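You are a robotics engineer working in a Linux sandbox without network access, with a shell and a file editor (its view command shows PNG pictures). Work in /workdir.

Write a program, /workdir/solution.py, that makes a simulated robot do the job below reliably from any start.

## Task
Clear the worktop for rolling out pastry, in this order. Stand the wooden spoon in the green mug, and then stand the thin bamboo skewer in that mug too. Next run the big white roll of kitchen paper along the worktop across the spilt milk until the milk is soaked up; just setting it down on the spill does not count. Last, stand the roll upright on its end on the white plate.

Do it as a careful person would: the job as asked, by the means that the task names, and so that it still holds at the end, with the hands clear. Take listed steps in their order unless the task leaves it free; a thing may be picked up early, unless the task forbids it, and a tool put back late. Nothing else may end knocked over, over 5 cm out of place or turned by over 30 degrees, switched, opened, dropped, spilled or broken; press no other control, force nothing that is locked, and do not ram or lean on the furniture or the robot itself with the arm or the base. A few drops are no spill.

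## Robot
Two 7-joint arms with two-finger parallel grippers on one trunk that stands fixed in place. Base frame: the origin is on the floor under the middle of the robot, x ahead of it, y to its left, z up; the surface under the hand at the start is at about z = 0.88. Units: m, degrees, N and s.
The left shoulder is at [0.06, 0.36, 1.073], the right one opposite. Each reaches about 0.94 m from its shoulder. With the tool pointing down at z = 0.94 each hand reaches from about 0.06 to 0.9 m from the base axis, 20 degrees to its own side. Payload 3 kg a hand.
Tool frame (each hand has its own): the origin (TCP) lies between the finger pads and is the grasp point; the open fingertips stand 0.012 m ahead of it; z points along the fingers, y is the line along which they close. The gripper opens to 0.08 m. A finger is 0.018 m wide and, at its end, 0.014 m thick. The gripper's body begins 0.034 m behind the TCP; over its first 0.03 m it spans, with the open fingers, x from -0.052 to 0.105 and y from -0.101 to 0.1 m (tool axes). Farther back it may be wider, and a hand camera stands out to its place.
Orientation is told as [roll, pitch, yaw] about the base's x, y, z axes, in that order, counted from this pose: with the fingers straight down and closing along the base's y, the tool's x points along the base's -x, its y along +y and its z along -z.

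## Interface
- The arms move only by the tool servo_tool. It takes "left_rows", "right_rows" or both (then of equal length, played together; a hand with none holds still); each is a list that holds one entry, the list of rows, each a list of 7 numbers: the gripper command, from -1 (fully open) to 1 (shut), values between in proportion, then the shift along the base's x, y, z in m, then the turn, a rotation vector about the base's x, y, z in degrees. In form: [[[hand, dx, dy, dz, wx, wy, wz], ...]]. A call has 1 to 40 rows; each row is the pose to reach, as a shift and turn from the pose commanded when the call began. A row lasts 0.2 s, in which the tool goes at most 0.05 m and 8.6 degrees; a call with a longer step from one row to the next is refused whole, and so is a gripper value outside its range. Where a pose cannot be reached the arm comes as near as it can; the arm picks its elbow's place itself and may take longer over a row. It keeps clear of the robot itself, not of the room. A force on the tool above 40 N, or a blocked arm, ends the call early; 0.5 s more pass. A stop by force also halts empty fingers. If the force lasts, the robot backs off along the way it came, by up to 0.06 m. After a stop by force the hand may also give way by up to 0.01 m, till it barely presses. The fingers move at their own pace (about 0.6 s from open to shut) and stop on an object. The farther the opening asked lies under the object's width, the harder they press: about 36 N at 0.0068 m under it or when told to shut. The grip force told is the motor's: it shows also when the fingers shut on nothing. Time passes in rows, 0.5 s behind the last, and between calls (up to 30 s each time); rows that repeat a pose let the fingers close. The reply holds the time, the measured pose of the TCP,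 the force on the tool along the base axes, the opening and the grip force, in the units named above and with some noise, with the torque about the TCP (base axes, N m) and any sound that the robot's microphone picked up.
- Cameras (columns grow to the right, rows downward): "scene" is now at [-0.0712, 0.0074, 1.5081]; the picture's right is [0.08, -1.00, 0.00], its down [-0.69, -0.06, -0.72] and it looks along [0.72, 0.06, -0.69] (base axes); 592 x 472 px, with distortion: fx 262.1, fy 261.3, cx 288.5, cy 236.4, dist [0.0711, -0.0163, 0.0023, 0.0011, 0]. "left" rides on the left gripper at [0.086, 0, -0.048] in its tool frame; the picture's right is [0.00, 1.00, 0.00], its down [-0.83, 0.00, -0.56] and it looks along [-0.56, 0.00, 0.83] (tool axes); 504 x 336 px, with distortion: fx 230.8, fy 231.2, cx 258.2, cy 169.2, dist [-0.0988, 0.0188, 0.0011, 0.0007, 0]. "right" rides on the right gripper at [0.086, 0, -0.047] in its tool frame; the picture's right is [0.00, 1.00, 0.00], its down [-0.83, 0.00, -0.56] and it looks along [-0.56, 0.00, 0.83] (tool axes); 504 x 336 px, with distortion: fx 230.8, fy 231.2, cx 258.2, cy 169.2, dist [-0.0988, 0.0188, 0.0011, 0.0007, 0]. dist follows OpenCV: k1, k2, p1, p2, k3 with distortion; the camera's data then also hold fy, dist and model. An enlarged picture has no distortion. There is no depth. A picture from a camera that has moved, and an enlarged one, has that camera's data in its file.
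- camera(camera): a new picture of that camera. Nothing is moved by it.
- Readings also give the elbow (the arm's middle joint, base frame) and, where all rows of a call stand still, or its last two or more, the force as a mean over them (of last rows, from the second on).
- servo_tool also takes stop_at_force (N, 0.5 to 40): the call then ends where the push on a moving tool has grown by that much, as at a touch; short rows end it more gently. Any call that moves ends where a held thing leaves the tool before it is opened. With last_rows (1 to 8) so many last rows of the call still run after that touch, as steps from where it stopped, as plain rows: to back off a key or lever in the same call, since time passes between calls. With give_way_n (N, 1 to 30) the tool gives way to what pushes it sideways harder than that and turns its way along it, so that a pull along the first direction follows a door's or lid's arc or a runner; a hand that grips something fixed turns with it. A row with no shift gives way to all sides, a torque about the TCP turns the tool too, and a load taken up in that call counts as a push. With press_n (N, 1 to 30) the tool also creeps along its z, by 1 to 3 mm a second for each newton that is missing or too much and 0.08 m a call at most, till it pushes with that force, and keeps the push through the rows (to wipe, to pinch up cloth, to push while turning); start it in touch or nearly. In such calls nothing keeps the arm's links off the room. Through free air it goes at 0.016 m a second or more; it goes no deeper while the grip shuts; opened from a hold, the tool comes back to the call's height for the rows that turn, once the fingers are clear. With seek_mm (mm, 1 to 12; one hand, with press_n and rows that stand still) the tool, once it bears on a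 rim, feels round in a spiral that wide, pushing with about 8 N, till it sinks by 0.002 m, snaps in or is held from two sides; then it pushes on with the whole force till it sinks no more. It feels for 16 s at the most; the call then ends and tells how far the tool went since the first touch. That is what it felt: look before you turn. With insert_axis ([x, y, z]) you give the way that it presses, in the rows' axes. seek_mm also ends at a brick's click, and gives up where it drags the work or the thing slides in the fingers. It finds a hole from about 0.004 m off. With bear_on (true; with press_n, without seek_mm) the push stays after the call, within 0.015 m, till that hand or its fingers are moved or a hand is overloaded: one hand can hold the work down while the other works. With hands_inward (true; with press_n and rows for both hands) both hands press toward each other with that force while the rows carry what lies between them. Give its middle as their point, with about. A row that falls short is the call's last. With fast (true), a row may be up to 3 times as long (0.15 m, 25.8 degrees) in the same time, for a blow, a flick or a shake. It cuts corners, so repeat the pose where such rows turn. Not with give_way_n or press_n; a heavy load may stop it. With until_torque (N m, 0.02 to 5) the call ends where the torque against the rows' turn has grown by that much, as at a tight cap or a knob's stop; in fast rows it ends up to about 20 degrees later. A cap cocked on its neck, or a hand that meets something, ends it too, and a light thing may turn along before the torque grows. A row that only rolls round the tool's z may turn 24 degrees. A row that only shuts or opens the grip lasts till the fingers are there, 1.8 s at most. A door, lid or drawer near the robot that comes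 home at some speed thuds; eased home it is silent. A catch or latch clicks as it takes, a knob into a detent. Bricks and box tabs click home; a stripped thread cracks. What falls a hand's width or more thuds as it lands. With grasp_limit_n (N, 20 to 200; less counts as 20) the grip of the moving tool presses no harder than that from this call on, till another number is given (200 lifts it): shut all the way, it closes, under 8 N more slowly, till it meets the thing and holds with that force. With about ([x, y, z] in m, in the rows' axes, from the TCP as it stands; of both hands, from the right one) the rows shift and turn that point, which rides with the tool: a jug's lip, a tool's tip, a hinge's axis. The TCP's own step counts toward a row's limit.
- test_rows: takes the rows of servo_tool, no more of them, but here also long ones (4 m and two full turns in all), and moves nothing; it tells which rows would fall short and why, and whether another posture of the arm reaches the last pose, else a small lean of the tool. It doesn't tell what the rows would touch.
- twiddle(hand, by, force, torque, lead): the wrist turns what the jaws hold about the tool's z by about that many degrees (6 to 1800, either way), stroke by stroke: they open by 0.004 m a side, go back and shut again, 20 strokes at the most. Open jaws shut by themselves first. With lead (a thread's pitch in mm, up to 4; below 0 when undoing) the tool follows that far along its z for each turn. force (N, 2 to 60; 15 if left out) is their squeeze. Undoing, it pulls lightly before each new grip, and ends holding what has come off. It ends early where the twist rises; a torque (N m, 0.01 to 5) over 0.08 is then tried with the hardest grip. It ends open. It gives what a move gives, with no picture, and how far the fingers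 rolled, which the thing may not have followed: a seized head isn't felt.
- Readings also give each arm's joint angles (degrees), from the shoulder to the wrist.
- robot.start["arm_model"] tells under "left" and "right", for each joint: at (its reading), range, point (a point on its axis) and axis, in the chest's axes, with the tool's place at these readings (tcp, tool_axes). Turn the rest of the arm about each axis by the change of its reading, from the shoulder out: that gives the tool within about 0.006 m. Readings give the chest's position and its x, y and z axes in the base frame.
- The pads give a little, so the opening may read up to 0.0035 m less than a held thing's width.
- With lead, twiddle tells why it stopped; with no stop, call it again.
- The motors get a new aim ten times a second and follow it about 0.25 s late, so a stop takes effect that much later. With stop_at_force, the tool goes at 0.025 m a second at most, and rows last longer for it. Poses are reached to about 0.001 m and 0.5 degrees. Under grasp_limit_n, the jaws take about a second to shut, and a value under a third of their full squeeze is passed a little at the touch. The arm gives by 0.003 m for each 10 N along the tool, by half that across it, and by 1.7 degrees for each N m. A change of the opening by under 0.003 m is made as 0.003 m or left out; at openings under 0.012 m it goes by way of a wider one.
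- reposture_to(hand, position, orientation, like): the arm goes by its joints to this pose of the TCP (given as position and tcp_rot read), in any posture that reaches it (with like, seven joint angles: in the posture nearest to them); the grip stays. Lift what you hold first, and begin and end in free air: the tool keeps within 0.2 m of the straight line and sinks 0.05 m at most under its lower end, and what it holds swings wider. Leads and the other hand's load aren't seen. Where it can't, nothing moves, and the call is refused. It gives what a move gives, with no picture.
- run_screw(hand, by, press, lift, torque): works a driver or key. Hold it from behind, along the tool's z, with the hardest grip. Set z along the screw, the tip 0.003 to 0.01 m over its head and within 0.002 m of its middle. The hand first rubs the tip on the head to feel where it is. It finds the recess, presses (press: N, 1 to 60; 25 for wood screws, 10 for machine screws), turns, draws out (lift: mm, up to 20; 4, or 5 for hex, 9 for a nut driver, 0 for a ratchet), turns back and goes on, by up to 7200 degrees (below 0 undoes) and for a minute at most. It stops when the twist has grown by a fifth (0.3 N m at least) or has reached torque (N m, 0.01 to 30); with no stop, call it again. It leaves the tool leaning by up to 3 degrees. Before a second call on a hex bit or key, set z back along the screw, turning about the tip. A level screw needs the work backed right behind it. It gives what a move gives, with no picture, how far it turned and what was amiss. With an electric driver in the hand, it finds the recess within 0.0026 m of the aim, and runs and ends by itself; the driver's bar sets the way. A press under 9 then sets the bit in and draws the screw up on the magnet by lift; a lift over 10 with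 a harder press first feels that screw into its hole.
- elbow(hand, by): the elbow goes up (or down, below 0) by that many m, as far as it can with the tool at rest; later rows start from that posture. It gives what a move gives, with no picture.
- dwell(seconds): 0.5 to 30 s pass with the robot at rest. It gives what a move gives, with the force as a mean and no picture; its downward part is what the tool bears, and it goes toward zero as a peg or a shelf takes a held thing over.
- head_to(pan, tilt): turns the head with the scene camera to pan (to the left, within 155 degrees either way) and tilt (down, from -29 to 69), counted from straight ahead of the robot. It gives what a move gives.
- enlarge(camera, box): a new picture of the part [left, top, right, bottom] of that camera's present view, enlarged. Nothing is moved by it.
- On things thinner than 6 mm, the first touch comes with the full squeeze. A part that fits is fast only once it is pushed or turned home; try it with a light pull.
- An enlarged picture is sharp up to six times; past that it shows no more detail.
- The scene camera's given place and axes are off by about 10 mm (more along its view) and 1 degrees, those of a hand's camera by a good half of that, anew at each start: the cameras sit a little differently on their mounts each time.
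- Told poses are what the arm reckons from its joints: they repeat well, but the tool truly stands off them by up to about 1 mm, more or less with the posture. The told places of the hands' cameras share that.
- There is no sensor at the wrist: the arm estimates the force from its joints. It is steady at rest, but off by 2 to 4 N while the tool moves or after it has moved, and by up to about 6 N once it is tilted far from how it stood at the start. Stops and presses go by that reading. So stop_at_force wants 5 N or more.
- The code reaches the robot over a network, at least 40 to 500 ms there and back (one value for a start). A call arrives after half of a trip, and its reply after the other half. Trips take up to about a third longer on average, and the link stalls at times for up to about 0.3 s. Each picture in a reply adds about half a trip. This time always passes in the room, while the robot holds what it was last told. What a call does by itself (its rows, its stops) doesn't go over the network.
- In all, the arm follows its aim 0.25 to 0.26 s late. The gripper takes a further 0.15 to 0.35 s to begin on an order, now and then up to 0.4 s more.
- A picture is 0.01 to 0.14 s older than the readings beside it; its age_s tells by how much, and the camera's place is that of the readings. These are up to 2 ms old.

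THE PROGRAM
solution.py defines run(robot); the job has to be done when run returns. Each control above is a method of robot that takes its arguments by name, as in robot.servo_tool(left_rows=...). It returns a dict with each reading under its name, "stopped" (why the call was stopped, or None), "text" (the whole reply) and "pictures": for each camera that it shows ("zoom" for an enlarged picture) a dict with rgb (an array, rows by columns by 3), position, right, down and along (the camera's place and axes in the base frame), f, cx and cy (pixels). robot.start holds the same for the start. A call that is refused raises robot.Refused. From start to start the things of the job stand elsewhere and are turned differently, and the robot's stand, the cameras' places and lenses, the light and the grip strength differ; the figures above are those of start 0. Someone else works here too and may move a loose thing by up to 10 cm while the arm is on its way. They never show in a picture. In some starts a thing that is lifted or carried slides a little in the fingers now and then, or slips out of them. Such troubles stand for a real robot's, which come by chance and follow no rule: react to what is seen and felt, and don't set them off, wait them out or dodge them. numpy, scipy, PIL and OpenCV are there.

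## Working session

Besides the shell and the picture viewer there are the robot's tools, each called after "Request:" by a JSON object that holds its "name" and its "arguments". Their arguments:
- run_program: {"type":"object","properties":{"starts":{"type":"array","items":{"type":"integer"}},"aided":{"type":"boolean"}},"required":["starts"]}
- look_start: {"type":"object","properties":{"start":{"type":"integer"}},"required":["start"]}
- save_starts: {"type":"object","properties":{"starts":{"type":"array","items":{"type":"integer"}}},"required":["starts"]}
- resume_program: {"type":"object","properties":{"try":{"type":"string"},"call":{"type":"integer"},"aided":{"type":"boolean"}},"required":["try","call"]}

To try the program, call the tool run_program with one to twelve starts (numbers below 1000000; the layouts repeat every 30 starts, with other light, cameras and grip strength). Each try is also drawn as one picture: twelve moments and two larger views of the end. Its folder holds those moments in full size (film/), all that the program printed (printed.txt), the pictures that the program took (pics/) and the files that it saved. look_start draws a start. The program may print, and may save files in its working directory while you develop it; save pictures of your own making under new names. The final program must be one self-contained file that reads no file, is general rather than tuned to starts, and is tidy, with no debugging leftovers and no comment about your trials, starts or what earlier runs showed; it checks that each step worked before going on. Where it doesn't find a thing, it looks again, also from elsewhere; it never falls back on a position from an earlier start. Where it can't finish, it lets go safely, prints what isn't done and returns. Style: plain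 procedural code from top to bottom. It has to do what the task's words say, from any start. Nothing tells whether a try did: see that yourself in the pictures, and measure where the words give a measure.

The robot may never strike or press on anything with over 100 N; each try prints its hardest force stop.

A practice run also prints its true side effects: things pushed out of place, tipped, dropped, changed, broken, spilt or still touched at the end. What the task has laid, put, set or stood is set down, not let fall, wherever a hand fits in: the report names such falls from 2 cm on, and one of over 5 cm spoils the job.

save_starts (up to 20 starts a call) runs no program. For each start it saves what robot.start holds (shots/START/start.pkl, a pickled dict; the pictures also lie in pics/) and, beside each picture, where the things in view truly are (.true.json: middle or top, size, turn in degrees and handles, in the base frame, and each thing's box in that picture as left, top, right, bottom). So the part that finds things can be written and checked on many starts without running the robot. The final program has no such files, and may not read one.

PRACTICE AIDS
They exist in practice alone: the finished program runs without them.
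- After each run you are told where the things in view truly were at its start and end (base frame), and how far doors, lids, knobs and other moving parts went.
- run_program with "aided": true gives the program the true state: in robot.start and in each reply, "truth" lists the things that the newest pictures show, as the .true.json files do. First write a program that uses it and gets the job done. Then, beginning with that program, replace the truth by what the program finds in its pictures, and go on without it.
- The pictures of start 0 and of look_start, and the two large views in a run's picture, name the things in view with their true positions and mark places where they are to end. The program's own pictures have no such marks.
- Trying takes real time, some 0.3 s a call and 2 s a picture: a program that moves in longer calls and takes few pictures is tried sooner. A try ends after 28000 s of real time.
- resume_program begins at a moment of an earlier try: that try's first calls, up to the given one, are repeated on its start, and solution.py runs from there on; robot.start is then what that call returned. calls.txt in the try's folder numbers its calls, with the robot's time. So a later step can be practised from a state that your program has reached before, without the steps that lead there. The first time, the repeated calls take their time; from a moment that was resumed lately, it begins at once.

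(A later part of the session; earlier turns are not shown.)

```bash
cd /workdir; cut -c1-230 runs/011_start37/log.txt | sed -n '/DONE stand the spoon/,$p' | head -50; echo; cut -c1-200 runs/011_start58/log.txt | sed -n '/DONE stand the skewer/,$p'; grep -h stand runs/011_start{0,31,58}/log.txt
```

```text
102.9 DONE stand the spoon in the mug
105.4     l [0.9016, 0.4094, 1.1773] [-0.3, 66.0, 151.0] F [3.9, -0.4, -1.6] op 0.036 q [-6, 34, 1, 74, 72, 33, 95] 
107.7     l [0.8338, 0.4053, 1.2103] [0.0, 33.7, 151.1] F [2.5, -0.6, -1.5] op 0.036 q [38, 56, -88, 69, 86, 84, 119]  left hand out of reach, approached as far as the arm can: row 6 (row 6: joint 7 at its end (1 is at the shoulde
107.7 lying skewer [[0.5738 0.1512 0.882 ] [0.6003 0.3485 0.882 ]]
109.2     l [0.833, 0.4054, 1.2105] [0.2, 33.3, 151.2] F [1.5, -1.0, -0.4] op 0.036 q [38, 58, -92, 69, 90, 86, 119]  left hand out of reach, approached as far as the arm can: row 2 (row 2: joint 7 at its end (1 is at the shoulder
109.2 lying skewer [[0.5739 0.1514 0.882 ] [0.6003 0.3486 0.882 ]]
110.8     l [0.8312, 0.4054, 1.2096] [0.2, 33.3, 151.2] F [1.4, -0.3, 0.2] op 0.036 q [38, 58, -92, 70, 90, 86, 119]  left hand out of reach, approached as far as the arm can: row 2 (row 2: joint 7 at its end (1 is at the shoulder
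110.8 lying skewer [[0.5741 0.1505 0.882 ] [0.5998 0.3478 0.882 ]]
112.3     l [0.8305, 0.4055, 1.2101] [0.0, 32.6, 151.1] F [1.9, -0.5, -0.4] op 0.036 q [38, 58, -92, 69, 90, 87, 119]  left hand out of reach, approached as far as the arm can: row 2 (row 2: joint 7 at its end (1 is at the shoulde
112.3 lying skewer [[0.5738 0.1507 0.882 ] [0.6001 0.3479 0.882 ]]
113.9     l [0.8295, 0.4054, 1.2102] [0.0, 32.6, 151.1] F [3.3, -0.6, -1.1] op 0.036 q [38, 58, -92, 69, 90, 87, 119]  left hand out of reach, approached as far as the arm can: row 2 (row 2: joint 7 at its end (1 is at the shoulde
113.9 lying skewer [[0.5737 0.1508 0.882 ] [0.6001 0.3481 0.882 ]]
115.4     l [0.8284, 0.4051, 1.2102] [-0.2, 31.9, 151.1] F [3.0, -0.6, -0.6] op 0.036 q [38, 58, -92, 69, 89, 87, 119]  left hand out of reach, approached as far as the arm can: row 2 (row 2: joint 7 at its end (1 is at the should
115.4 lying skewer [[0.5738 0.151  0.882 ] [0.6001 0.3482 0.882 ]]
116.9     l [0.8271, 0.405, 1.2099] [0.1, 31.5, 150.7] F [2.4, 0.3, 0.5] op 0.036 q [38, 58, -92, 69, 89, 88, 119]  left hand out of reach, approached as far as the arm can: row 2 (row 2: joint 7 at its end (1 is at the shoulder);
116.9 attempt skewer False False
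118.4     l [0.8271, 0.4051, 1.2099] [0.2, 31.5, 150.7] F [2.3, 0.3, 0.5] op 0.04 q [38, 58, -92, 69, 89, 88, 119] 
119.6     l [0.8132, 0.4133, 1.2374] [0.0, 31.6, 150.7] F [3.5, -0.2, 0.1] op 0.04 q [38, 57, -95, 69, 89, 91, 119]  left hand out of reach, approached as far as the arm can: row 3 (row 3: joint 7 at its end (1 is at the shoulder)
120.6     l [0.8125, 0.413, 1.2376] [-0.5, 31.3, 150.5] F [3.3, -1.0, -1.1] op 0.04 q [38, 59, -97, 69, 90, 92, 119]  left hand out of reach, approached as far as the arm can: row 2 (row 2: joint 7 at its end (1 is at the shoulder
121.6 lying skewer [[0.574  0.1511 0.882 ] [0.6005 0.3483 0.882 ]]
123.3     l [0.8125, 0.4127, 1.2375] [-0.5, 31.3, 150.4] F [1.5, -0.7, -1.7] op 0.036 q [38, 57, -95, 69, 88, 90, 119] 
124.4     l [0.8114, 0.413, 1.2372] [-0.2, 30.9, 150.6] F [1.7, -0.2, -1.3] op 0.036 q [38, 58, -97, 68, 90, 92, 119]  left hand out of reach, approached as far as the arm can: row 2 (row 2: joint 7 at its end (1 is at the shoulde
124.4 lying skewer [[0.5739 0.1512 0.882 ] [0.6003 0.3485 0.882 ]]
125.9     l [0.81, 0.4124, 1.2371] [-0.7, 30.6, 150.3] F [1.6, -1.9, -1.3] op 0.036 q [39, 58, -97, 69, 90, 92, 119]  left hand out of reach, approached as far as the arm can: row 2 (row 2: joint 7 at its end (1 is at the shoulder
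125.9 lying skewer [[0.5739 0.1514 0.882 ] [0.6002 0.3486 0.882 ]]
127.4     l [0.8091, 0.4126, 1.237] [-0.3, 30.2, 150.5] F [2.2, -1.3, 0.4] op 0.036 q [38, 58, -97, 69, 89, 93, 119]  left hand out of reach, approached as far as the arm can: row 2 (row 2: joint 7 at its end (1 is at the shoulder
127.4 lying skewer [[0.5738 0.1515 0.882 ] [0.6003 0.3488 0.882 ]]
128.9     l [0.8085, 0.4124, 1.2364] [-0.3, 30.2, 150.5] F [1.6, -1.0, 0.2] op 0.036 q [38, 58, -97, 69, 89, 93, 119]  left hand out of reach, approached as far as the arm can: row 2 (row 2: joint 7 at its end (1 is at the shoulde
128.9 lying skewer [[0.5745 0.1507 0.882 ] [0.599  0.3482 0.882 ]]
130.5     l [0.8075, 0.4128, 1.2363] [-0.5, 29.5, 150.0] F [1.6, -1.5, -0.1] op 0.036 q [38, 58, -97, 68, 89, 93, 118]  left hand out of reach, approached as far as the arm can: row 2 (row 2: joint 7 at its end (1 is at the should
130.5 lying skewer [[0.574  0.1519 0.882 ] [0.6006 0.3491 0.882 ]]
132.1     l [0.806, 0.4124, 1.2363] [-0.6, 28.8, 149.9] F [2.5, -0.6, -0.8] op 0.036 q [38, 59, -98, 68, 90, 94, 119]  left hand out of reach, approached as far as the arm can: row 2 (row 2: joint 7 at its end (1 is at the shoulde
132.1 lying skewer [[0.5737 0.151  0.882 ] [0.6002 0.3483 0.882 ]]
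133.6     l [0.805, 0.4123, 1.2363] [-0.6, 28.8, 149.9] F [2.8, -0.7, -0.2] op 0.036 q [38, 59, -98, 68, 89, 94, 118]  left hand out of reach, approached as far as the arm can: row 2 (row 2: joint 7 at its end (1 is at the shoulde
133.6 attempt skewer False False
135.1     l [0.805, 0.4123, 1.2363] [-0.6, 28.8, 149.9] F [2.7, -0.7, -0.3] op 0.04 q [38, 59, -98, 68, 89, 94, 118] 
136.1     l [0.7992, 0.4138, 1.2495] [-0.6, 28.8, 149.9] F [2.9, -1.1, -1.6] op 0.04 q [38, 58, -99, 68, 88, 95, 119]  left hand out of reach, approached as far as the arm can: row 2 (row 2: joint 7 at its end (1 is at the shoulde
137.1     l [0.7968, 0.4125, 1.2495] [-0.9, 27.6, 149.4] F [2.8, 0.4, -0.6] op 0.04 q [38, 58, -99, 67, 88, 96, 119]  left hand out of reach, approached as far as the arm can: row 2 (row 2: joint 7 at its end (1 is at the shoulder
138.1 lying skewer [[0.5743 0.1521 0.882 ] [0.5992 0.3496 0.882 ]]
139.8     l [0.7968, 0.4127, 1.2495] [-0.9, 27.6, 149.4] F [2.8, 0.4, -0.6] op 0.036 q [38, 58, -99, 67, 88, 96, 119] 
140.8     l [0.795, 0.4116, 1.2497] [-1.0, 26.9, 148.8] F [2.9, 0.6, 0.4] op 0.036 q [38, 58, -99, 67, 87, 97, 118]  left hand out of reach, approached as far as the arm can: row 2 (row 2: joint 7 at its end (1 is at the shoulder)
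140.8 lying skewer [[0.5742 0.1503 0.882 ] [0.599  0.3477 0.882 ]]
142.4     l [0.7932, 0.4102, 1.2497] [-1.2, 26.2, 148.8] F [3.4, -1.1, -0.1] op 0.036 q [38, 58, -99, 67, 86, 97, 119]  left hand out of reach, approached as far as the arm can: row 2 (row 2: joint 7 at its end (1 is at the should
142.4 lying skewer [[0.574  0.1514 0.882 ] [0.6006 0.3486 0.882 ]]
143.9     l [0.7915, 0.4092, 1.2488] [-1.3, 25.1, 148.7] F [2.5, -0.2, -0.9] op 0.036 q [38, 60, -102, 66, 88, 99, 119]  left hand out of reach, approached as far as the arm can: row 2 (row 2: joint 7 at its end (1 is at the shoul
143.9 lying skewer [[0.5737 0.1506 0.882 ] [0.599  0.348  0.882 ]]
145.5     l [0.7893, 0.4079, 1.249] [-1.0, 24.7, 148.3] F [1.4, -0.5, -0.7] op 0.036 q [38, 60, -101, 66, 88, 100, 119]  left hand out of reach, approached as far as the arm can: row 2 (row 2: joint 7 at its end (1 is at the shoul
145.5 lying skewer [[0.5746 0.1516 0.882 ] [0.5994 0.3491 0.882 ]]
147.0     l [0.7876, 0.4079, 1.2487] [-1.2, 23.6, 148.3] F [2.6, -0.2, 0.1] op 0.036 q [37, 61, -103, 66, 89, 101, 119]  left hand out of reach, approached as far as the arm can: row 2 (row 2: joint 7 at its end (1 is at the shoul
147.0 lying skewer [[0.5739 0.1519 0.882 ] [0.6003 0.3491 0.882 ]]

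149.9 DONE stand the skewer in the mug
155.9     l [0.7129, 0.2541, 1.217] [0.1, -2.4, 79.4] F [-2.0, 0.9, 0.4] op 0.0396 q [56, 45, -82, 66, 43, 101, 68] 
160.9     l [0.6008, 0.4206, 1.2402] [-0.2, -10.0, -59.8] F [-0.7, 1.2, 1.1] op 0.0396 q [100, 13, -117, 100, 21, 84, -79] 
160.9 locate roll [ 0.6527 -0.2163  1.11  ] 1.0
160.9 locate plate [ 0.8876 -0.3929  0.9   ] 0.2
160.9 merit {'right': 1640}
163.5     r [0.6599, -0.3597, 1.2695] [-0.1, -14.8, 60.2] F [0.4, -2.0, 1.8] op 0.052 q [-5, 4, 1, 87, 13, 83, -65] 
168.5     r [0.6161, -0.2252, 1.2098] [-0.1, -0.3, -76.4] F [-0.1, -0.2, 0.8] op 0.052 q [10, 2, 4, 96, 0, 82, 90] 
169.7     r [0.6162, -0.2253, 1.1604] [0.0, 0.3, -76.2] F [0.8, 0.6, 0.6] op 0.052 q [9, 2, 4, 103, 0, 75, 90] 
169.7 locate roll [ 0.653  -0.2147  1.11  ] 1.6
171.6     r [0.6163, -0.2234, 1.1295] [0.0, 0.3, -76.2] F [1.0, -0.5, 2.0] op 0.052 q [9, 2, 4, 107, 0, 71, 90] 
174.8     r [0.6167, -0.2229, 1.0843] [0.0, -0.1, -76.7] F [0.9, 0.0, 2.9] op 0.052 q [10, 4, 4, 112, 0, 64, 91] 
176.4     r [0.6166, -0.2231, 1.0844] [-0.1, -0.1, -76.7] F [0.8, -0.2, 3.1] op 0.0306 q [10, 4, 4, 112, 0, 64, 91] 
176.4 locate mug [0.8011 0.114  0.975 ] 1.0
176.4 path right [[0.6800000000000003, 0.13600000000000068], [0.7200000000000003, 0.0480000000000006], [0.6080000000000002, 0.06400000000000061], [0.6240000000000002, 0.1520000000000007], [0.704000000
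178.1     r [0.6161, -0.2231, 1.0866] [-0.2, -0.1, -76.7] F [0.7, 0.6, 0.3] op 0.0304 q [10, 4, 4, 112, 0, 65, 91] 
179.6     r [0.6162, -0.223, 1.0846] [-0.1, 0.0, -76.7] F [0.5, -0.1, 2.5] op 0.0304 q [10, 4, 4, 112, 0, 64, 91] stopped in row 5 (right hand): the force on the tool changed by as much as was asked; 
184.8     r [0.6395, 0.0726, 1.0847] [0.2, -0.2, -76.6] F [0.3, -1.1, 1.1] op 0.0302 q [29, 34, 12, 69, -7, 78, 117] 
186.3     r [0.6433, 0.1276, 1.0846] [0.3, -0.2, -76.7] F [0.4, -1.4, 1.3] op 0.0302 q [34, 46, 11, 48, -8, 86, 119] 
188.5     r [0.6841, 0.0391, 1.0847] [0.2, -0.3, -76.7] F [1.1, -0.2, 0.6] op 0.0302 q [27, 38, 10, 61, -7, 81, 112] 
191.1     r [0.5716, 0.0558, 1.0847] [0.1, -0.4, -76.7] F [2.0, -2.0, 2.3] op 0.0304 q [29, 20, 12, 90, -5, 70, 119] 
193.3     r [0.5878, 0.1425, 1.0848] [0.0, -0.5, -76.7] F [-1.0, -3.1, 1.9] op 0.0302 q [48, 35, -6, 66, 3, 79, 119] 
196.3     r [0.6674, 0.0231, 1.0847] [0.1, -0.3, -76.6] F [0.0, -0.9, 0.3] op 0.0302 q [38, 32, -9, 71, 4, 77, 107] 
198.3     r [0.6593, 0.1032, 1.0849] [0.0, -0.3, -76.6] F [2.9, -1.8, 0.2] op 0.0302 q [42, 45, -7, 50, 5, 86, 113] 
199.5     r [0.6521, 0.1189, 1.0848] [0.1, -0.6, -76.8] F [2.5, -2.6, 2.2] op 0.0302 q [42, 47, -7, 46, 4, 87, 114] 
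201.7     r [0.6115, 0.0396, 1.0845] [0.2, -0.4, -76.8] F [0.7, -0.7, 2.4] op 0.0302 q [43, 24, -8, 84, 3, 72, 111] 
204.7     r [0.596, -0.1125, 1.0845] [0.1, -0.4, -76.7] F [1.6, -2.3, 0.7] op 0.0302 q [36, 7, -12, 108, 1, 65, 101] 
206.3     r [0.596, -0.1125, 1.0844] [0.1, -0.4, -76.7] F [1.9, -2.0, 0.3] op 0.0522 q [36, 7, -12, 108, 1, 65, 101] 
208.2     r [0.5953, -0.1127, 1.1303] [0.1, -0.4, -76.7] F [1.8, -2.7, 0.3] op 0.0522 q [36, 5, -12, 103, 1, 72, 101] 
209.6     r [0.5955, -0.1117, 1.1604] [0.1, -0.4, -76.7] F [3.1, -0.8, 0.5] op 0.0522 q [36, 5, -12, 99, 1, 76, 101] 
214.6     r [0.6537, -0.3363, 1.2647] [-0.2, -13.4, 47.1] F [1.2, -1.5, 0.9] op 0.0522 q [21, 1, -22, 92, 10, 78, -49] 
216.0     r [0.6608, -0.36, 1.2699] [0.1, -15.2, 59.8] F [0.2, -0.6, -0.3] op 0.0522 q [18, 4, -23, 87, 16, 83, -66] 
216.0 locate roll [ 0.6321 -0.1048  1.11  ] 1.2
216.0 milk left cm2 9.76 unseen 0
216.0 locate roll [ 0.632  -0.1049  1.11  ] 0.1
216.0 locate plate [ 0.8876 -0.3929  0.9   ] 0.1
216.0 merit {'left': 61, 'right': 5}
219.5     l [0.6009, 0.4208, 1.2403] [-0.2, -10.0, -59.7] F [0.2, 0.3, 0.0] op 0.0516 q [100, 13, -117, 100, 22, 84, -79] 
224.3     l [0.6027, -0.0804, 1.16] [0.1, 0.3, 50.9] F [-2.0, 2.4, 0.9] op 0.0516 q [80, 52, -80, 62, 52, 100, 68] 
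224.3 locate roll [ 0.6313 -0.104   1.11  ] 1.2
226.2     l [0.6021, -0.0811, 1.1302] [0.0, -0.4, 50.9] F [-1.0, 2.5, -0.7] op 0.0516 q [83, 53, -80, 68, 52, 95, 67] 
229.3     l [0.6025, -0.0799, 1.0838] [-0.2, -0.1, 50.9] F [-0.3, 0.7, 0.3] op 0.0516 q [86, 56, -80, 75, 54, 90, 65] 
230.9     l [0.6025, -0.0806, 1.0838] [-0.1, -0.1, 50.9] F [-0.6, 0.5, 0.4] op 0.0302 q [86, 56, -80, 75, 54, 90, 65] 
230.9 locate mug None None
230.9 path left [[0.7120000000000003, 0.1680000000000007], [0.6720000000000003, 0.19200000000000073], [0.6320000000000002, -0.10399999999999954]]
233.4     l [0.6025, -0.0804, 1.0866] [0.0, -0.1, 50.9] F [-2.1, 1.1, -1.9] op 0.03 q [86, 55, -80, 75, 54, 91, 65] 
234.9     l [0.6022, -0.0799, 1.084] [-0.1, -0.1, 50.9] F [-2.0, 0.8, 0.1] op 0.03 q [86, 55, -80, 75, 54, 90, 65] stopped in row 5 (left hand): the force on the tool changed by as much as was asked; 
239.9     l [0.6828, 0.1908, 1.0845] [-0.4, 0.0, 50.8] F [-1.2, -0.7, 2.6] op 0.0298 q [74, 49, -84, 92, 49, 84, 38] 
241.5     l [0.6434, 0.2162, 1.0842] [-0.2, -0.1, 50.8] F [0.5, 0.7, 0.3] op 0.0298 q [83, 47, -91, 102, 48, 82, 34] 
246.5     l [0.6026, -0.08, 1.084] [0.0, 0.1, 50.9] F [-0.5, 2.5, -0.1] op 0.0298 q [86, 55, -79, 75, 54, 90, 65] 
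247.3     l [0.6026, -0.0799, 1.084] [-0.1, 0.2, 50.9] F [-0.7, 1.9, 0.2] op 0.0298 q [86, 55, -79, 75, 54, 90, 65] 
248.9     l [0.6026, -0.0809, 1.084] [-0.1, 0.2, 50.9] F [-0.8, 2.0, -0.2] op 0.0518 q [86, 55, -79, 75, 54, 90, 65] 
250.8     l [0.6036, -0.0804, 1.1298] [-0.1, 0.2, 50.9] F [-1.0, 2.1, 1.2] op 0.0518 q [83, 54, -80, 68, 53, 96, 67] 
252.2     l [0.6018, -0.0805, 1.16] [-0.1, 0.2, 50.9] F [-1.2, 2.0, -0.4] op 0.0518 q [80, 52, -80, 63, 52, 99, 68] 
257.2     l [0.6, 0.4197, 1.2404] [0.0, -10.1, -60.1] F [-0.9, 0.3, 0.1] op 0.0518 q [108, 11, -123, 101, 19, 83, -78] 
257.2 locate roll [ 0.6314 -0.1045  1.11  ] 1.0
257.2 milk left cm2 0.0 unseen 0
257.2 DONE soak up the milk
259.4     r [0.6606, -0.3602, 1.27] [0.1, -15.2, 59.8] F [-0.1, -1.4, 4.2] op 0.0522 q [18, 4, -23, 87, 16, 83, -66] 
264.4     r [0.5969, -0.1198, 1.1854] [-0.1, 0.0, -66.0] F [0.3, -0.8, 0.7] op 0.0522 q [37, 5, -13, 96, 1, 80, 89] 
265.4     r [0.5974, -0.1194, 1.1596] [-0.1, 0.1, -66.0] F [1.4, -1.1, 0.9] op 0.0522 q [36, 5, -13, 99, 1, 76, 89] 
265.4 locate roll [ 0.6317 -0.1026  1.11  ] 1.9
267.2     r [0.5972, -0.1185, 1.1297] [0.2, -0.1, -66.0] F [0.9, -2.3, 3.6] op 0.0522 q [36, 5, -13, 104, 1, 71, 89] 
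270.4     r [0.5978, -0.1177, 1.0842] [0.0, 0.0, -65.6] F [0.4, -4.4, 2.6] op 0.0522 q [36, 7, -12, 108, 2, 65, 89] 
272.5     r [0.5976, -0.1178, 1.0845] [0.0, 0.0, -65.6] F [0.3, -4.5, 2.4] op 0.0309 q [36, 7, -12, 108, 2, 65, 89] 
274.1     r [0.5973, -0.1179, 1.1217] [-0.2, 0.0, -65.6] F [0.3, -0.9, 0.1] op 0.0309 q [36, 6, -12, 104, 1, 71, 89] 
279.1     r [0.7948, -0.3712, 1.1233] [6.2, 0.0, -65.6] F [-0.1, -1.2, 1.2] op 0.0301 q [14, 33, -22, 67, 16, 76, 58] 
280.6     r [0.8308, -0.4192, 1.1216] [6.8, 0.0, -65.5] F [-0.1, -0.2, 1.0] op 0.0301 q [5, 45, -21, 47, 19, 84, 55] 
280.6 locate plate [ 0.8868 -0.3931  0.9   ] 0.7
283.9     r [0.8309, -0.4192, 1.0928] [6.9, 0.0, -65.5] F [-0.4, -0.2, 2.6] op 0.0301 q [6, 44, -21, 54, 18, 79, 54] stopped in row 13 (right hand): the force on the tool changed by as much as was ask
285.5     r [0.831, -0.4192, 1.0929] [6.9, 0.0, -65.5] F [-0.5, -0.1, 2.8] op 0.0522 q [6, 44, -21, 54, 18, 79, 54] 
287.5     r [0.8261, -0.4213, 1.1385] [6.9, -0.1, -65.5] F [0.7, -1.4, 0.8] op 0.0521 q [4, 45, -21, 46, 18, 86, 55] 
288.9     r [0.8112, -0.421, 1.1689] [6.9, -0.1, -65.5] F [0.3, -2.1, 2.7] op 0.0521 q [5, 41, -21, 47, 18, 88, 55] 
293.9     r [0.6601, -0.3587, 1.2693] [-0.3, -14.7, 59.9] F [0.4, -1.8, 1.9] op 0.0521 q [7, 4, -11, 87, 14, 83, -66] 
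294.9     r [0.6601, -0.3604, 1.2705] [0.0, -15.1, 59.7] F [-0.4, -1.4, 1.3] op 0.0521 q [6, 4, -11, 87, 14, 83, -66] 
294.9 locate plate [ 0.8873 -0.393   0.9   ] 0.5
294.9 locate roll [ 0.8818 -0.3919  1.119 ] 20.5
294.9 DONE stand the roll on the plate
294.9 locate mug [0.8014 0.114  0.975 ] 0.2
294.9 standing spoon [0.9185 0.9989 0.9999]
294.9 stands spoon [[-0.014   0.025   0.884 ] [ 0.0692 -0.1122  1.1363]]
294.9 standing skewer [-0.0335  0.1747  0.3082]
294.9 stands skewer [[-0.0128  0.0208  0.884 ] [ 0.0435 -0.0587  1.0587]]
105.9 standing spoon [0.848  0.8928 0.9961]
105.9 stands spoon [[-0.005   0.028   0.884 ] [ 0.058  -0.1149  1.139 ]]
105.9 DONE stand the spoon in the mug
154.8 standing skewer [0.0465 0.4487 0.5386]
154.8 stands skewer [[-0.026   0.016   0.884 ] [ 0.03   -0.0736  1.0538]]
154.8 DONE stand the skewer in the mug
259.4 DONE stand the roll on the plate
259.4 standing spoon [0.6696 0.9308 0.9985]
259.4 stands spoon [[-0.008   0.028   0.884 ] [ 0.0546 -0.1181  1.1373]]
259.4 standing skewer [-0.0001  0.0607  0.6956]
259.4 stands skewer None
113.0 standing spoon [0.947  0.9927 0.9998]
113.0 stands spoon [[-0.008   0.028   0.884 ] [ 0.0669 -0.1135  1.1365]]
113.0 DONE stand the spoon in the mug
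170.3 standing skewer [0.2024 0.2124 0.6951]
170.3 stands skewer [[-0.026   0.013   0.884 ] [ 0.0358 -0.0713  1.0545]]
170.3 DONE stand the skewer in the mug
272.0 DONE stand the roll on the plate
272.0 standing spoon [0.8744 0.9997 0.9998]
272.0 stands spoon [[-0.008   0.028   0.884 ] [ 0.0669 -0.1135  1.1365]]
272.0 standing skewer [-0.      0.1452  0.5878]
272.0 stands skewer [[-0.0128  0.0286  0.884 ] [ 0.0395 -0.0657  1.0525]]
104.7 standing spoon [0.8693 0.999  0.9992]
104.7 stands spoon [[-0.02    0.022   0.884 ] [ 0.0713 -0.1108  1.1358]]
104.7 DONE stand the spoon in the mug
149.9 standing skewer [0.1232 0.2933 0.2966]
149.9 stands skewer [[-0.011   0.022   0.884 ] [ 0.0437 -0.0586  1.0587]]
149.9 DONE stand the skewer in the mug
294.9 DONE stand the roll on the plate
294.9 standing spoon [0.9185 0.9989 0.9999]
294.9 stands spoon [[-0.014   0.025   0.884 ] [ 0.0692 -0.1122  1.1363]]
294.9 standing skewer [-0.0335  0.1747  0.3082]
294.9 stands skewer [[-0.0128  0.0208  0.884 ] [ 0.0435 -0.0587  1.0587]]
```

View /workdir/runs/011_start58/film.png

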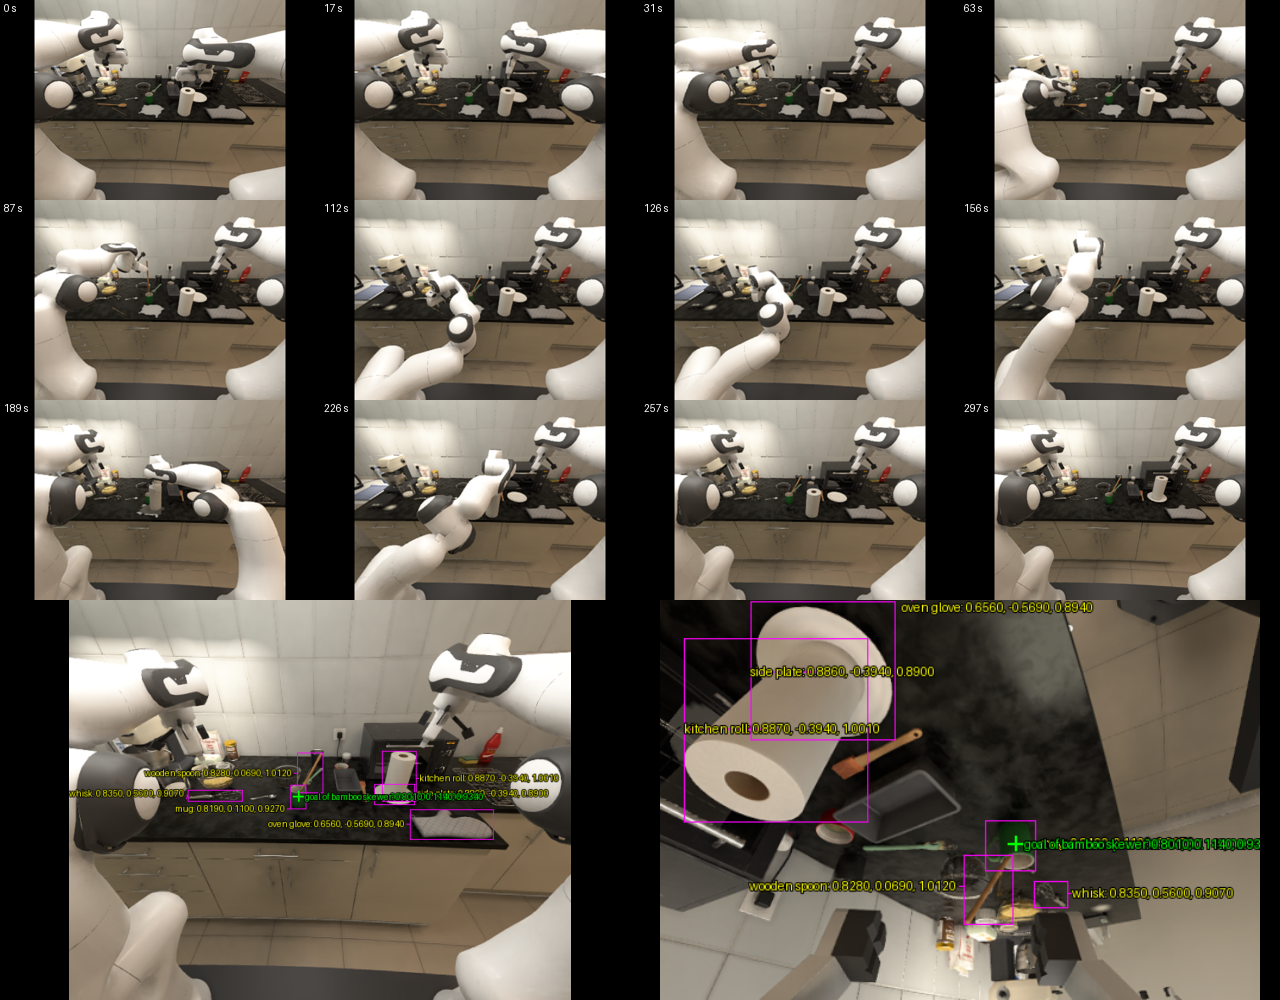

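```bash
cd /workdir && ls && wc -l src/* && cat build.sh && cat src/a_head.py src/dbg.py src/e_robot.py
```

```text
__pycache__
build.sh
core0.py
dev
e1.py
e2.py
e3.py
e4.py
e5.py
e6.py
e7.py
kin.py
lib.py
mont.py
pics
runs
shots
solution.py
src
start0
tab.py
   52 src/a_head.py
  242 src/b_vision.py
  121 src/c_sticks.py
   84 src/d_map.py
   12 src/dbg.py
  190 src/e_robot.py
  240 src/f_stand.py
  187 src/g_roll.py
   21 src/h_run.py
 1149 total
#!/bin/bash
cd /workdir/src
if [ "$1" = final ]; then cat a_head.py b_vision.py c_sticks.py d_map.py e_robot.py f_stand.py g_roll.py h_run.py | grep -v '#DBG' > ../solution.py
else cat a_head.py dbg.py b_vision.py c_sticks.py d_map.py e_robot.py f_stand.py g_roll.py h_run.py > ../solution.py; fi
python3 -m py_compile ../solution.py && wc -l ../solution.py
"""Clear the worktop: spoon and skewer into the mug, mop up the milk with the roll, stand the roll on the plate."""
import cv2
import numpy as np
from scipy.spatial.transform import Rotation

# Sizes of the things (m).
TOP = 0.88                  # height of the worktop
MUG_RADIUS, MUG_INNER, MUG_RIM, MUG_FLOOR = 0.039, 0.035, TOP + 0.095, TOP + 0.004
ROLL_RADIUS, ROLL_CORE, ROLL_HEIGHT = 0.056, 0.021, 0.23
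PLATE_RADIUS, PLATE_RIM, PLATE_WELL = 0.099, TOP + 0.02, TOP + 0.009
LENGTH = {"spoon": 0.299, "skewer": 0.2}
WORK_AREA = (0.40, 1.10, -0.60, 0.85)

UP = np.array([0.0, 0.0, 1.0])
HANDS = ("left", "right")
CAMERAS = ("left", "right", "scene")

# What the program has learnt in this run: readings, camera errors, where things were last seen.
S = {}


# ---------------------------------------------------------------- geometry

def unit(v):
    return np.asarray(v, float) / max(np.linalg.norm(v), 1e-9)


def heading(degrees):
    return np.array([np.cos(np.radians(degrees)), np.sin(np.radians(degrees)), 0.0])


def azimuth(v):
    return float(np.degrees(np.arctan2(v[1], v[0])))


def wrap(degrees):
    return (degrees + 180) % 360 - 180


def at(p, z):
    return np.array([p[0], p[1], z])


def apart(a, b):
    """Level distance between points (or arrays of points)."""
    return np.linalg.norm(np.asarray(a)[..., :2] - np.asarray(b)[..., :2], axis=-1)


def turn(axis, degrees):
    return Rotation.from_rotvec(unit(axis) * np.radians(degrees)).as_matrix()


import pickle as _pickle
np.set_printoptions(precision=4, suppress=True, linewidth=200)
def log(*a):
    if "robot" in S:
        with open("log.txt", "a") as f: print("%.1f" % S["now"]["time"], *[str(x).replace("\n", "") for x in a], file=f)
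def trace(hand, r):
    extra = [l for l in r["text"].split("\n") if "reach" in l or "sound" in l or "heard" in l]
    log("   ", hand[0], r[hand + "_position"], r[hand + "_tcp_rot"], "F", r[hand + "_wrist_force"], "op", r[hand + "_opening"], "q", [round(q) for q in r[hand + "_joint angles"]], r["stopped"] or "", *extra)
def keep(name, x):
    _pickle.dump(x, open(name + ".pkl", "wb"))


# ---------------------------------------------------------------- moving and looking

SHOULDER = {"left": np.array([0.06, 0.36, 1.073]), "right": np.array([0.06, -0.36, 1.073])}
SIDE = {"left": 1, "right": -1}
REACH = 0.708               # from shoulder to wrist, a little short of the stretched arm
CRUISE = TOP + 0.33         # at this height the fingers pass over the roll and the standing spoon
FINGERS_DOWN = np.diag([-1.0, 1.0, -1.0])

# Hand, place, yaw and pitch from which its camera overlooks the worktop; the last of each hand is where it waits.
VIEWPOINTS = [("right", (0.62, -0.15, 1.27), 0, 0), ("right", (0.64, -0.14, 1.25), -60, 0),
              ("right", (0.6, -0.2, 1.25), 150, 0), ("right", (0.64, -0.2, 1.25), 70, 0),
              ("right", (0.66, -0.36, 1.27), 60, -15),
              ("left", (0.62, 0.25, 1.22), 0, 0), ("left", (0.66, 0.25, 1.21), 90, 0),
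              ("left", (0.68, 0.25, 1.21), -90, 0), ("left", (0.66, 0.3, 1.21), -150, 0),
              ("left", (0.6, 0.42, 1.24), -60, -10)]


def wrist(yaw, pitch=0):
    """Tool axes: fingers down with the camera facing toward yaw, then raised by pitch with the camera on top."""
    return turn(UP, yaw) @ turn([0, 1, 0], pitch) @ FINGERS_DOWN


def act(name, **arguments):
    reply = getattr(S["robot"], name)(**arguments)
    if "left_position" in reply:
        S["now"] = reply
    return reply


def pose(hand):
    angles = S["now"][hand + "_tcp_rot"]
    return np.array(S["now"][hand + "_position"]), Rotation.from_euler("xyz", angles, degrees=True).as_matrix() @ FINGERS_DOWN


def opening(hand):
    return S["now"][hand + "_opening"]


def spare_reach(hand, position, rotation):
    offset = position - 0.207 * rotation[:, 2] - SHOULDER[hand]
    along = offset @ rotation[:, 2]
    return REACH - np.hypot(along, np.linalg.norm(offset - np.multiply.outer(along, rotation[:, 2]), axis=-1) - 0.088)


def drawn_in(hand, position, rotation):
    """The position, moved toward the shoulder as far as the arm needs."""
    for _ in range(60):
        if spare_reach(hand, position, rotation) < 0:
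            position = position + 0.005 * unit(at(SHOULDER[hand] - position, 0))
    return position


def twist(hand, position, yaw):
    """A yaw as the last joint has to take it: from the arm's own direction, within that joint's single turn."""
    return wrap(SIDE[hand] * (yaw - azimuth(position - SHOULDER[hand])) + 18) - 18


def move(hand, *waypoints, step=0.03, level=False, **options):
    """Lead the tool through (position, rotation) waypoints; level keeps height and attitude. False if it was stopped."""
    position, rotation = pose(hand)
    path = []
    for goal, facing in waypoints:
        yaw, new_yaw = azimuth(rotation[:, 1]) - 90, azimuth(facing[:, 1]) - 90
        swing = wrap(new_yaw - yaw)
        if abs(swing) > 25:
            wanted = SIDE[hand] * (twist(hand, goal, new_yaw) - twist(hand, position, yaw))
            swing += 360 * round((wanted - swing) / 360)
        rest = Rotation.from_matrix(turn(UP, -swing) @ facing @ rotation.T).as_rotvec(degrees=True)
        count = int(max(np.linalg.norm(goal - position) / step, (abs(swing) + np.linalg.norm(rest)) / min(7.5, 400 * step))) + 1
        path += [(position + (goal - position) * share,
                  turn(UP, swing * share) @ Rotation.from_rotvec(rest * share, degrees=True).as_matrix() @ rotation)
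                 for share in np.arange(1, count + 1) / count]
        position, rotation = goal, facing
    path.append(path[-1])
    for first in range(0, len(path), 22):
        position, rotation = pose(hand)
        rows = np.array([[S["grip"][hand], *(p - position), *Rotation.from_matrix(r @ rotation.T).as_rotvec(degrees=True)]
                         for p, r in path[first:first + 22]])
        if level:
            rows[:, 3:] = 0
        reply = act("servo_tool", **{hand + "_rows": [rows.tolist()]}, **options)
        trace(hand, reply)  #DBG
        if reply["stopped"] or "out of reach" in reply["text"]:
            return False
    return True


def shift(hand, by, **options):
    position, rotation = pose(hand)
    return move(hand, (position + by, rotation), **options)


def travel(hand, goal, facing):
    """Go up, point the fingers down, go across above everything, and down to the goal."""
    position, rotation = pose(hand)
    goal = np.array(goal, float)
    corners = [(position, rotation), (position, wrist(azimuth(rotation[:, 1]) - 90)), (goal, facing)]
    high = [(drawn_in(hand, at(p, max(p[2], CRUISE)), r), r) for p, r in corners]
    return move(hand, *high, (drawn_in(hand, goal, facing), facing), step=0.04)


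def set_fingers(hand, width):
    S["grip"][hand] = float(np.clip(1 - width / 0.04, -1, 1))
    reply = act("servo_tool", **{hand + "_rows": [[[S["grip"][hand], 0, 0, 0, 0, 0, 0]] * 3]})
    trace(hand, reply)  #DBG


def raise_elbow(hand):
    """Turning far round swings the elbow aside; bring it back over the arm."""
    position, elbow = pose(hand)[0], np.array(S["now"][hand + "_elbow"])
    if off_segment(elbow, 2 * SHOULDER[hand] - position, position) > 0.07:
        act("elbow", hand=hand, by=0.1)


def park(hand):
    place, *angles = [view[1:] for view in VIEWPOINTS if view[0] == hand][-1]
    if np.linalg.norm(pose(hand)[0] - place) > 0.01:
        travel(hand, place, wrist(*angles))
        raise_elbow(hand)


def snap(camera):
    S["picture"][camera] = dict(act("camera", camera=camera)["pictures"][camera], camera=camera)
    return S["picture"][camera]


def closeup(points, margin):
    """An enlarged scene picture of these points and what is within the margin of them."""
    whole = S["picture"]["scene"]
    corners = np.array(np.meshgrid(*[[-margin, margin]] * 2, 0)).reshape(3, -1).T @ eye(whole)[1]
    uv = project(whole, np.reshape(points, (-1, 1, 3)) + corners).reshape(-1, 2)
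    size = np.array(whole["rgb"].shape[1::-1])
    low = np.clip(uv.min(0), 0, size - 24)
    box = [int(v) for v in (*low, *np.clip(uv.max(0), low + 24, size))]
    return dict(act("enlarge", camera="scene", box=box)["pictures"]["zoom"], camera="scene", dark=darkness(whole))


def overview():
    """The left and the right half of the worktop, enlarged."""
    return [closeup([[x, y, TOP] for x in (0.5, 1.0) for y in half], 0.04) for half in ((0.1, 0.8), (-0.5, 0.25))]


def search(finder):
    """Look from one viewpoint after another with the empty hands, until the finder makes something of the pictures."""
    pics = overview() + [snap(hand) for hand in HANDS]
    found = finder(pics)
    for hand in HANDS:
        if found is None and S["grip"][hand] < 1:
            park(hand)
    for hand, place, *angles in VIEWPOINTS[::-1]:
        if found is None and max(S["grip"].values()) < 1:
            travel(hand, place, wrist(*angles))
            pics = pics[-3:] + [snap(hand)]
            found = finder(pics)
            park(hand)
    return found


def locate(thing, cameras=(), height=None):
    """Look anew for the mug, the roll or the plate, first near its last place. True if it was found."""
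    place = S[thing] if height is None else at(S[thing], height)
    margin = 0.24 if thing == "plate" else 0.18
    pics = [closeup(place, margin)] + [snap(camera) for camera in cameras]
    found = find_round(pics, thing, place[2], around(place, margin + 0.04))
    if found is None:
        found = search(lambda more: find_round(more, thing, place[2]))
    log("locate", thing, found, None if found is None else round(1000 * apart(found, place), 1))  #DBG
    if found is not None:
        S[thing] = found
    return found is not None


def survey():
    """Look over the worktop from all viewpoints, calibrate the cameras and find everything."""
    pics = overview() + [S["picture"][hand] for hand in HANDS]
    for hand, place, *angles in VIEWPOINTS:
        travel(hand, place, wrist(*angles))
        pics.append(snap(hand))
    keep("survey", pics)  #DBG
    balance_white(pics)
    if not calibrate(pics):
        return False
    for thing, z in (("mug", MUG_RIM), ("roll", TOP + ROLL_HEIGHT), ("plate", PLATE_RIM)):
        S[thing] = find_round(pics, thing, z)
    for thing in LENGTH:
        S[thing] = find_lying(pics, thing)
    log("survey", {k: S[k] for k in ("mug", "roll", "plate", "spoon", "skewer")})  #DBG
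    return all(S[thing] is not None for thing in ("mug", "roll", "plate", *LENGTH)) and map_worktop(pics)
```

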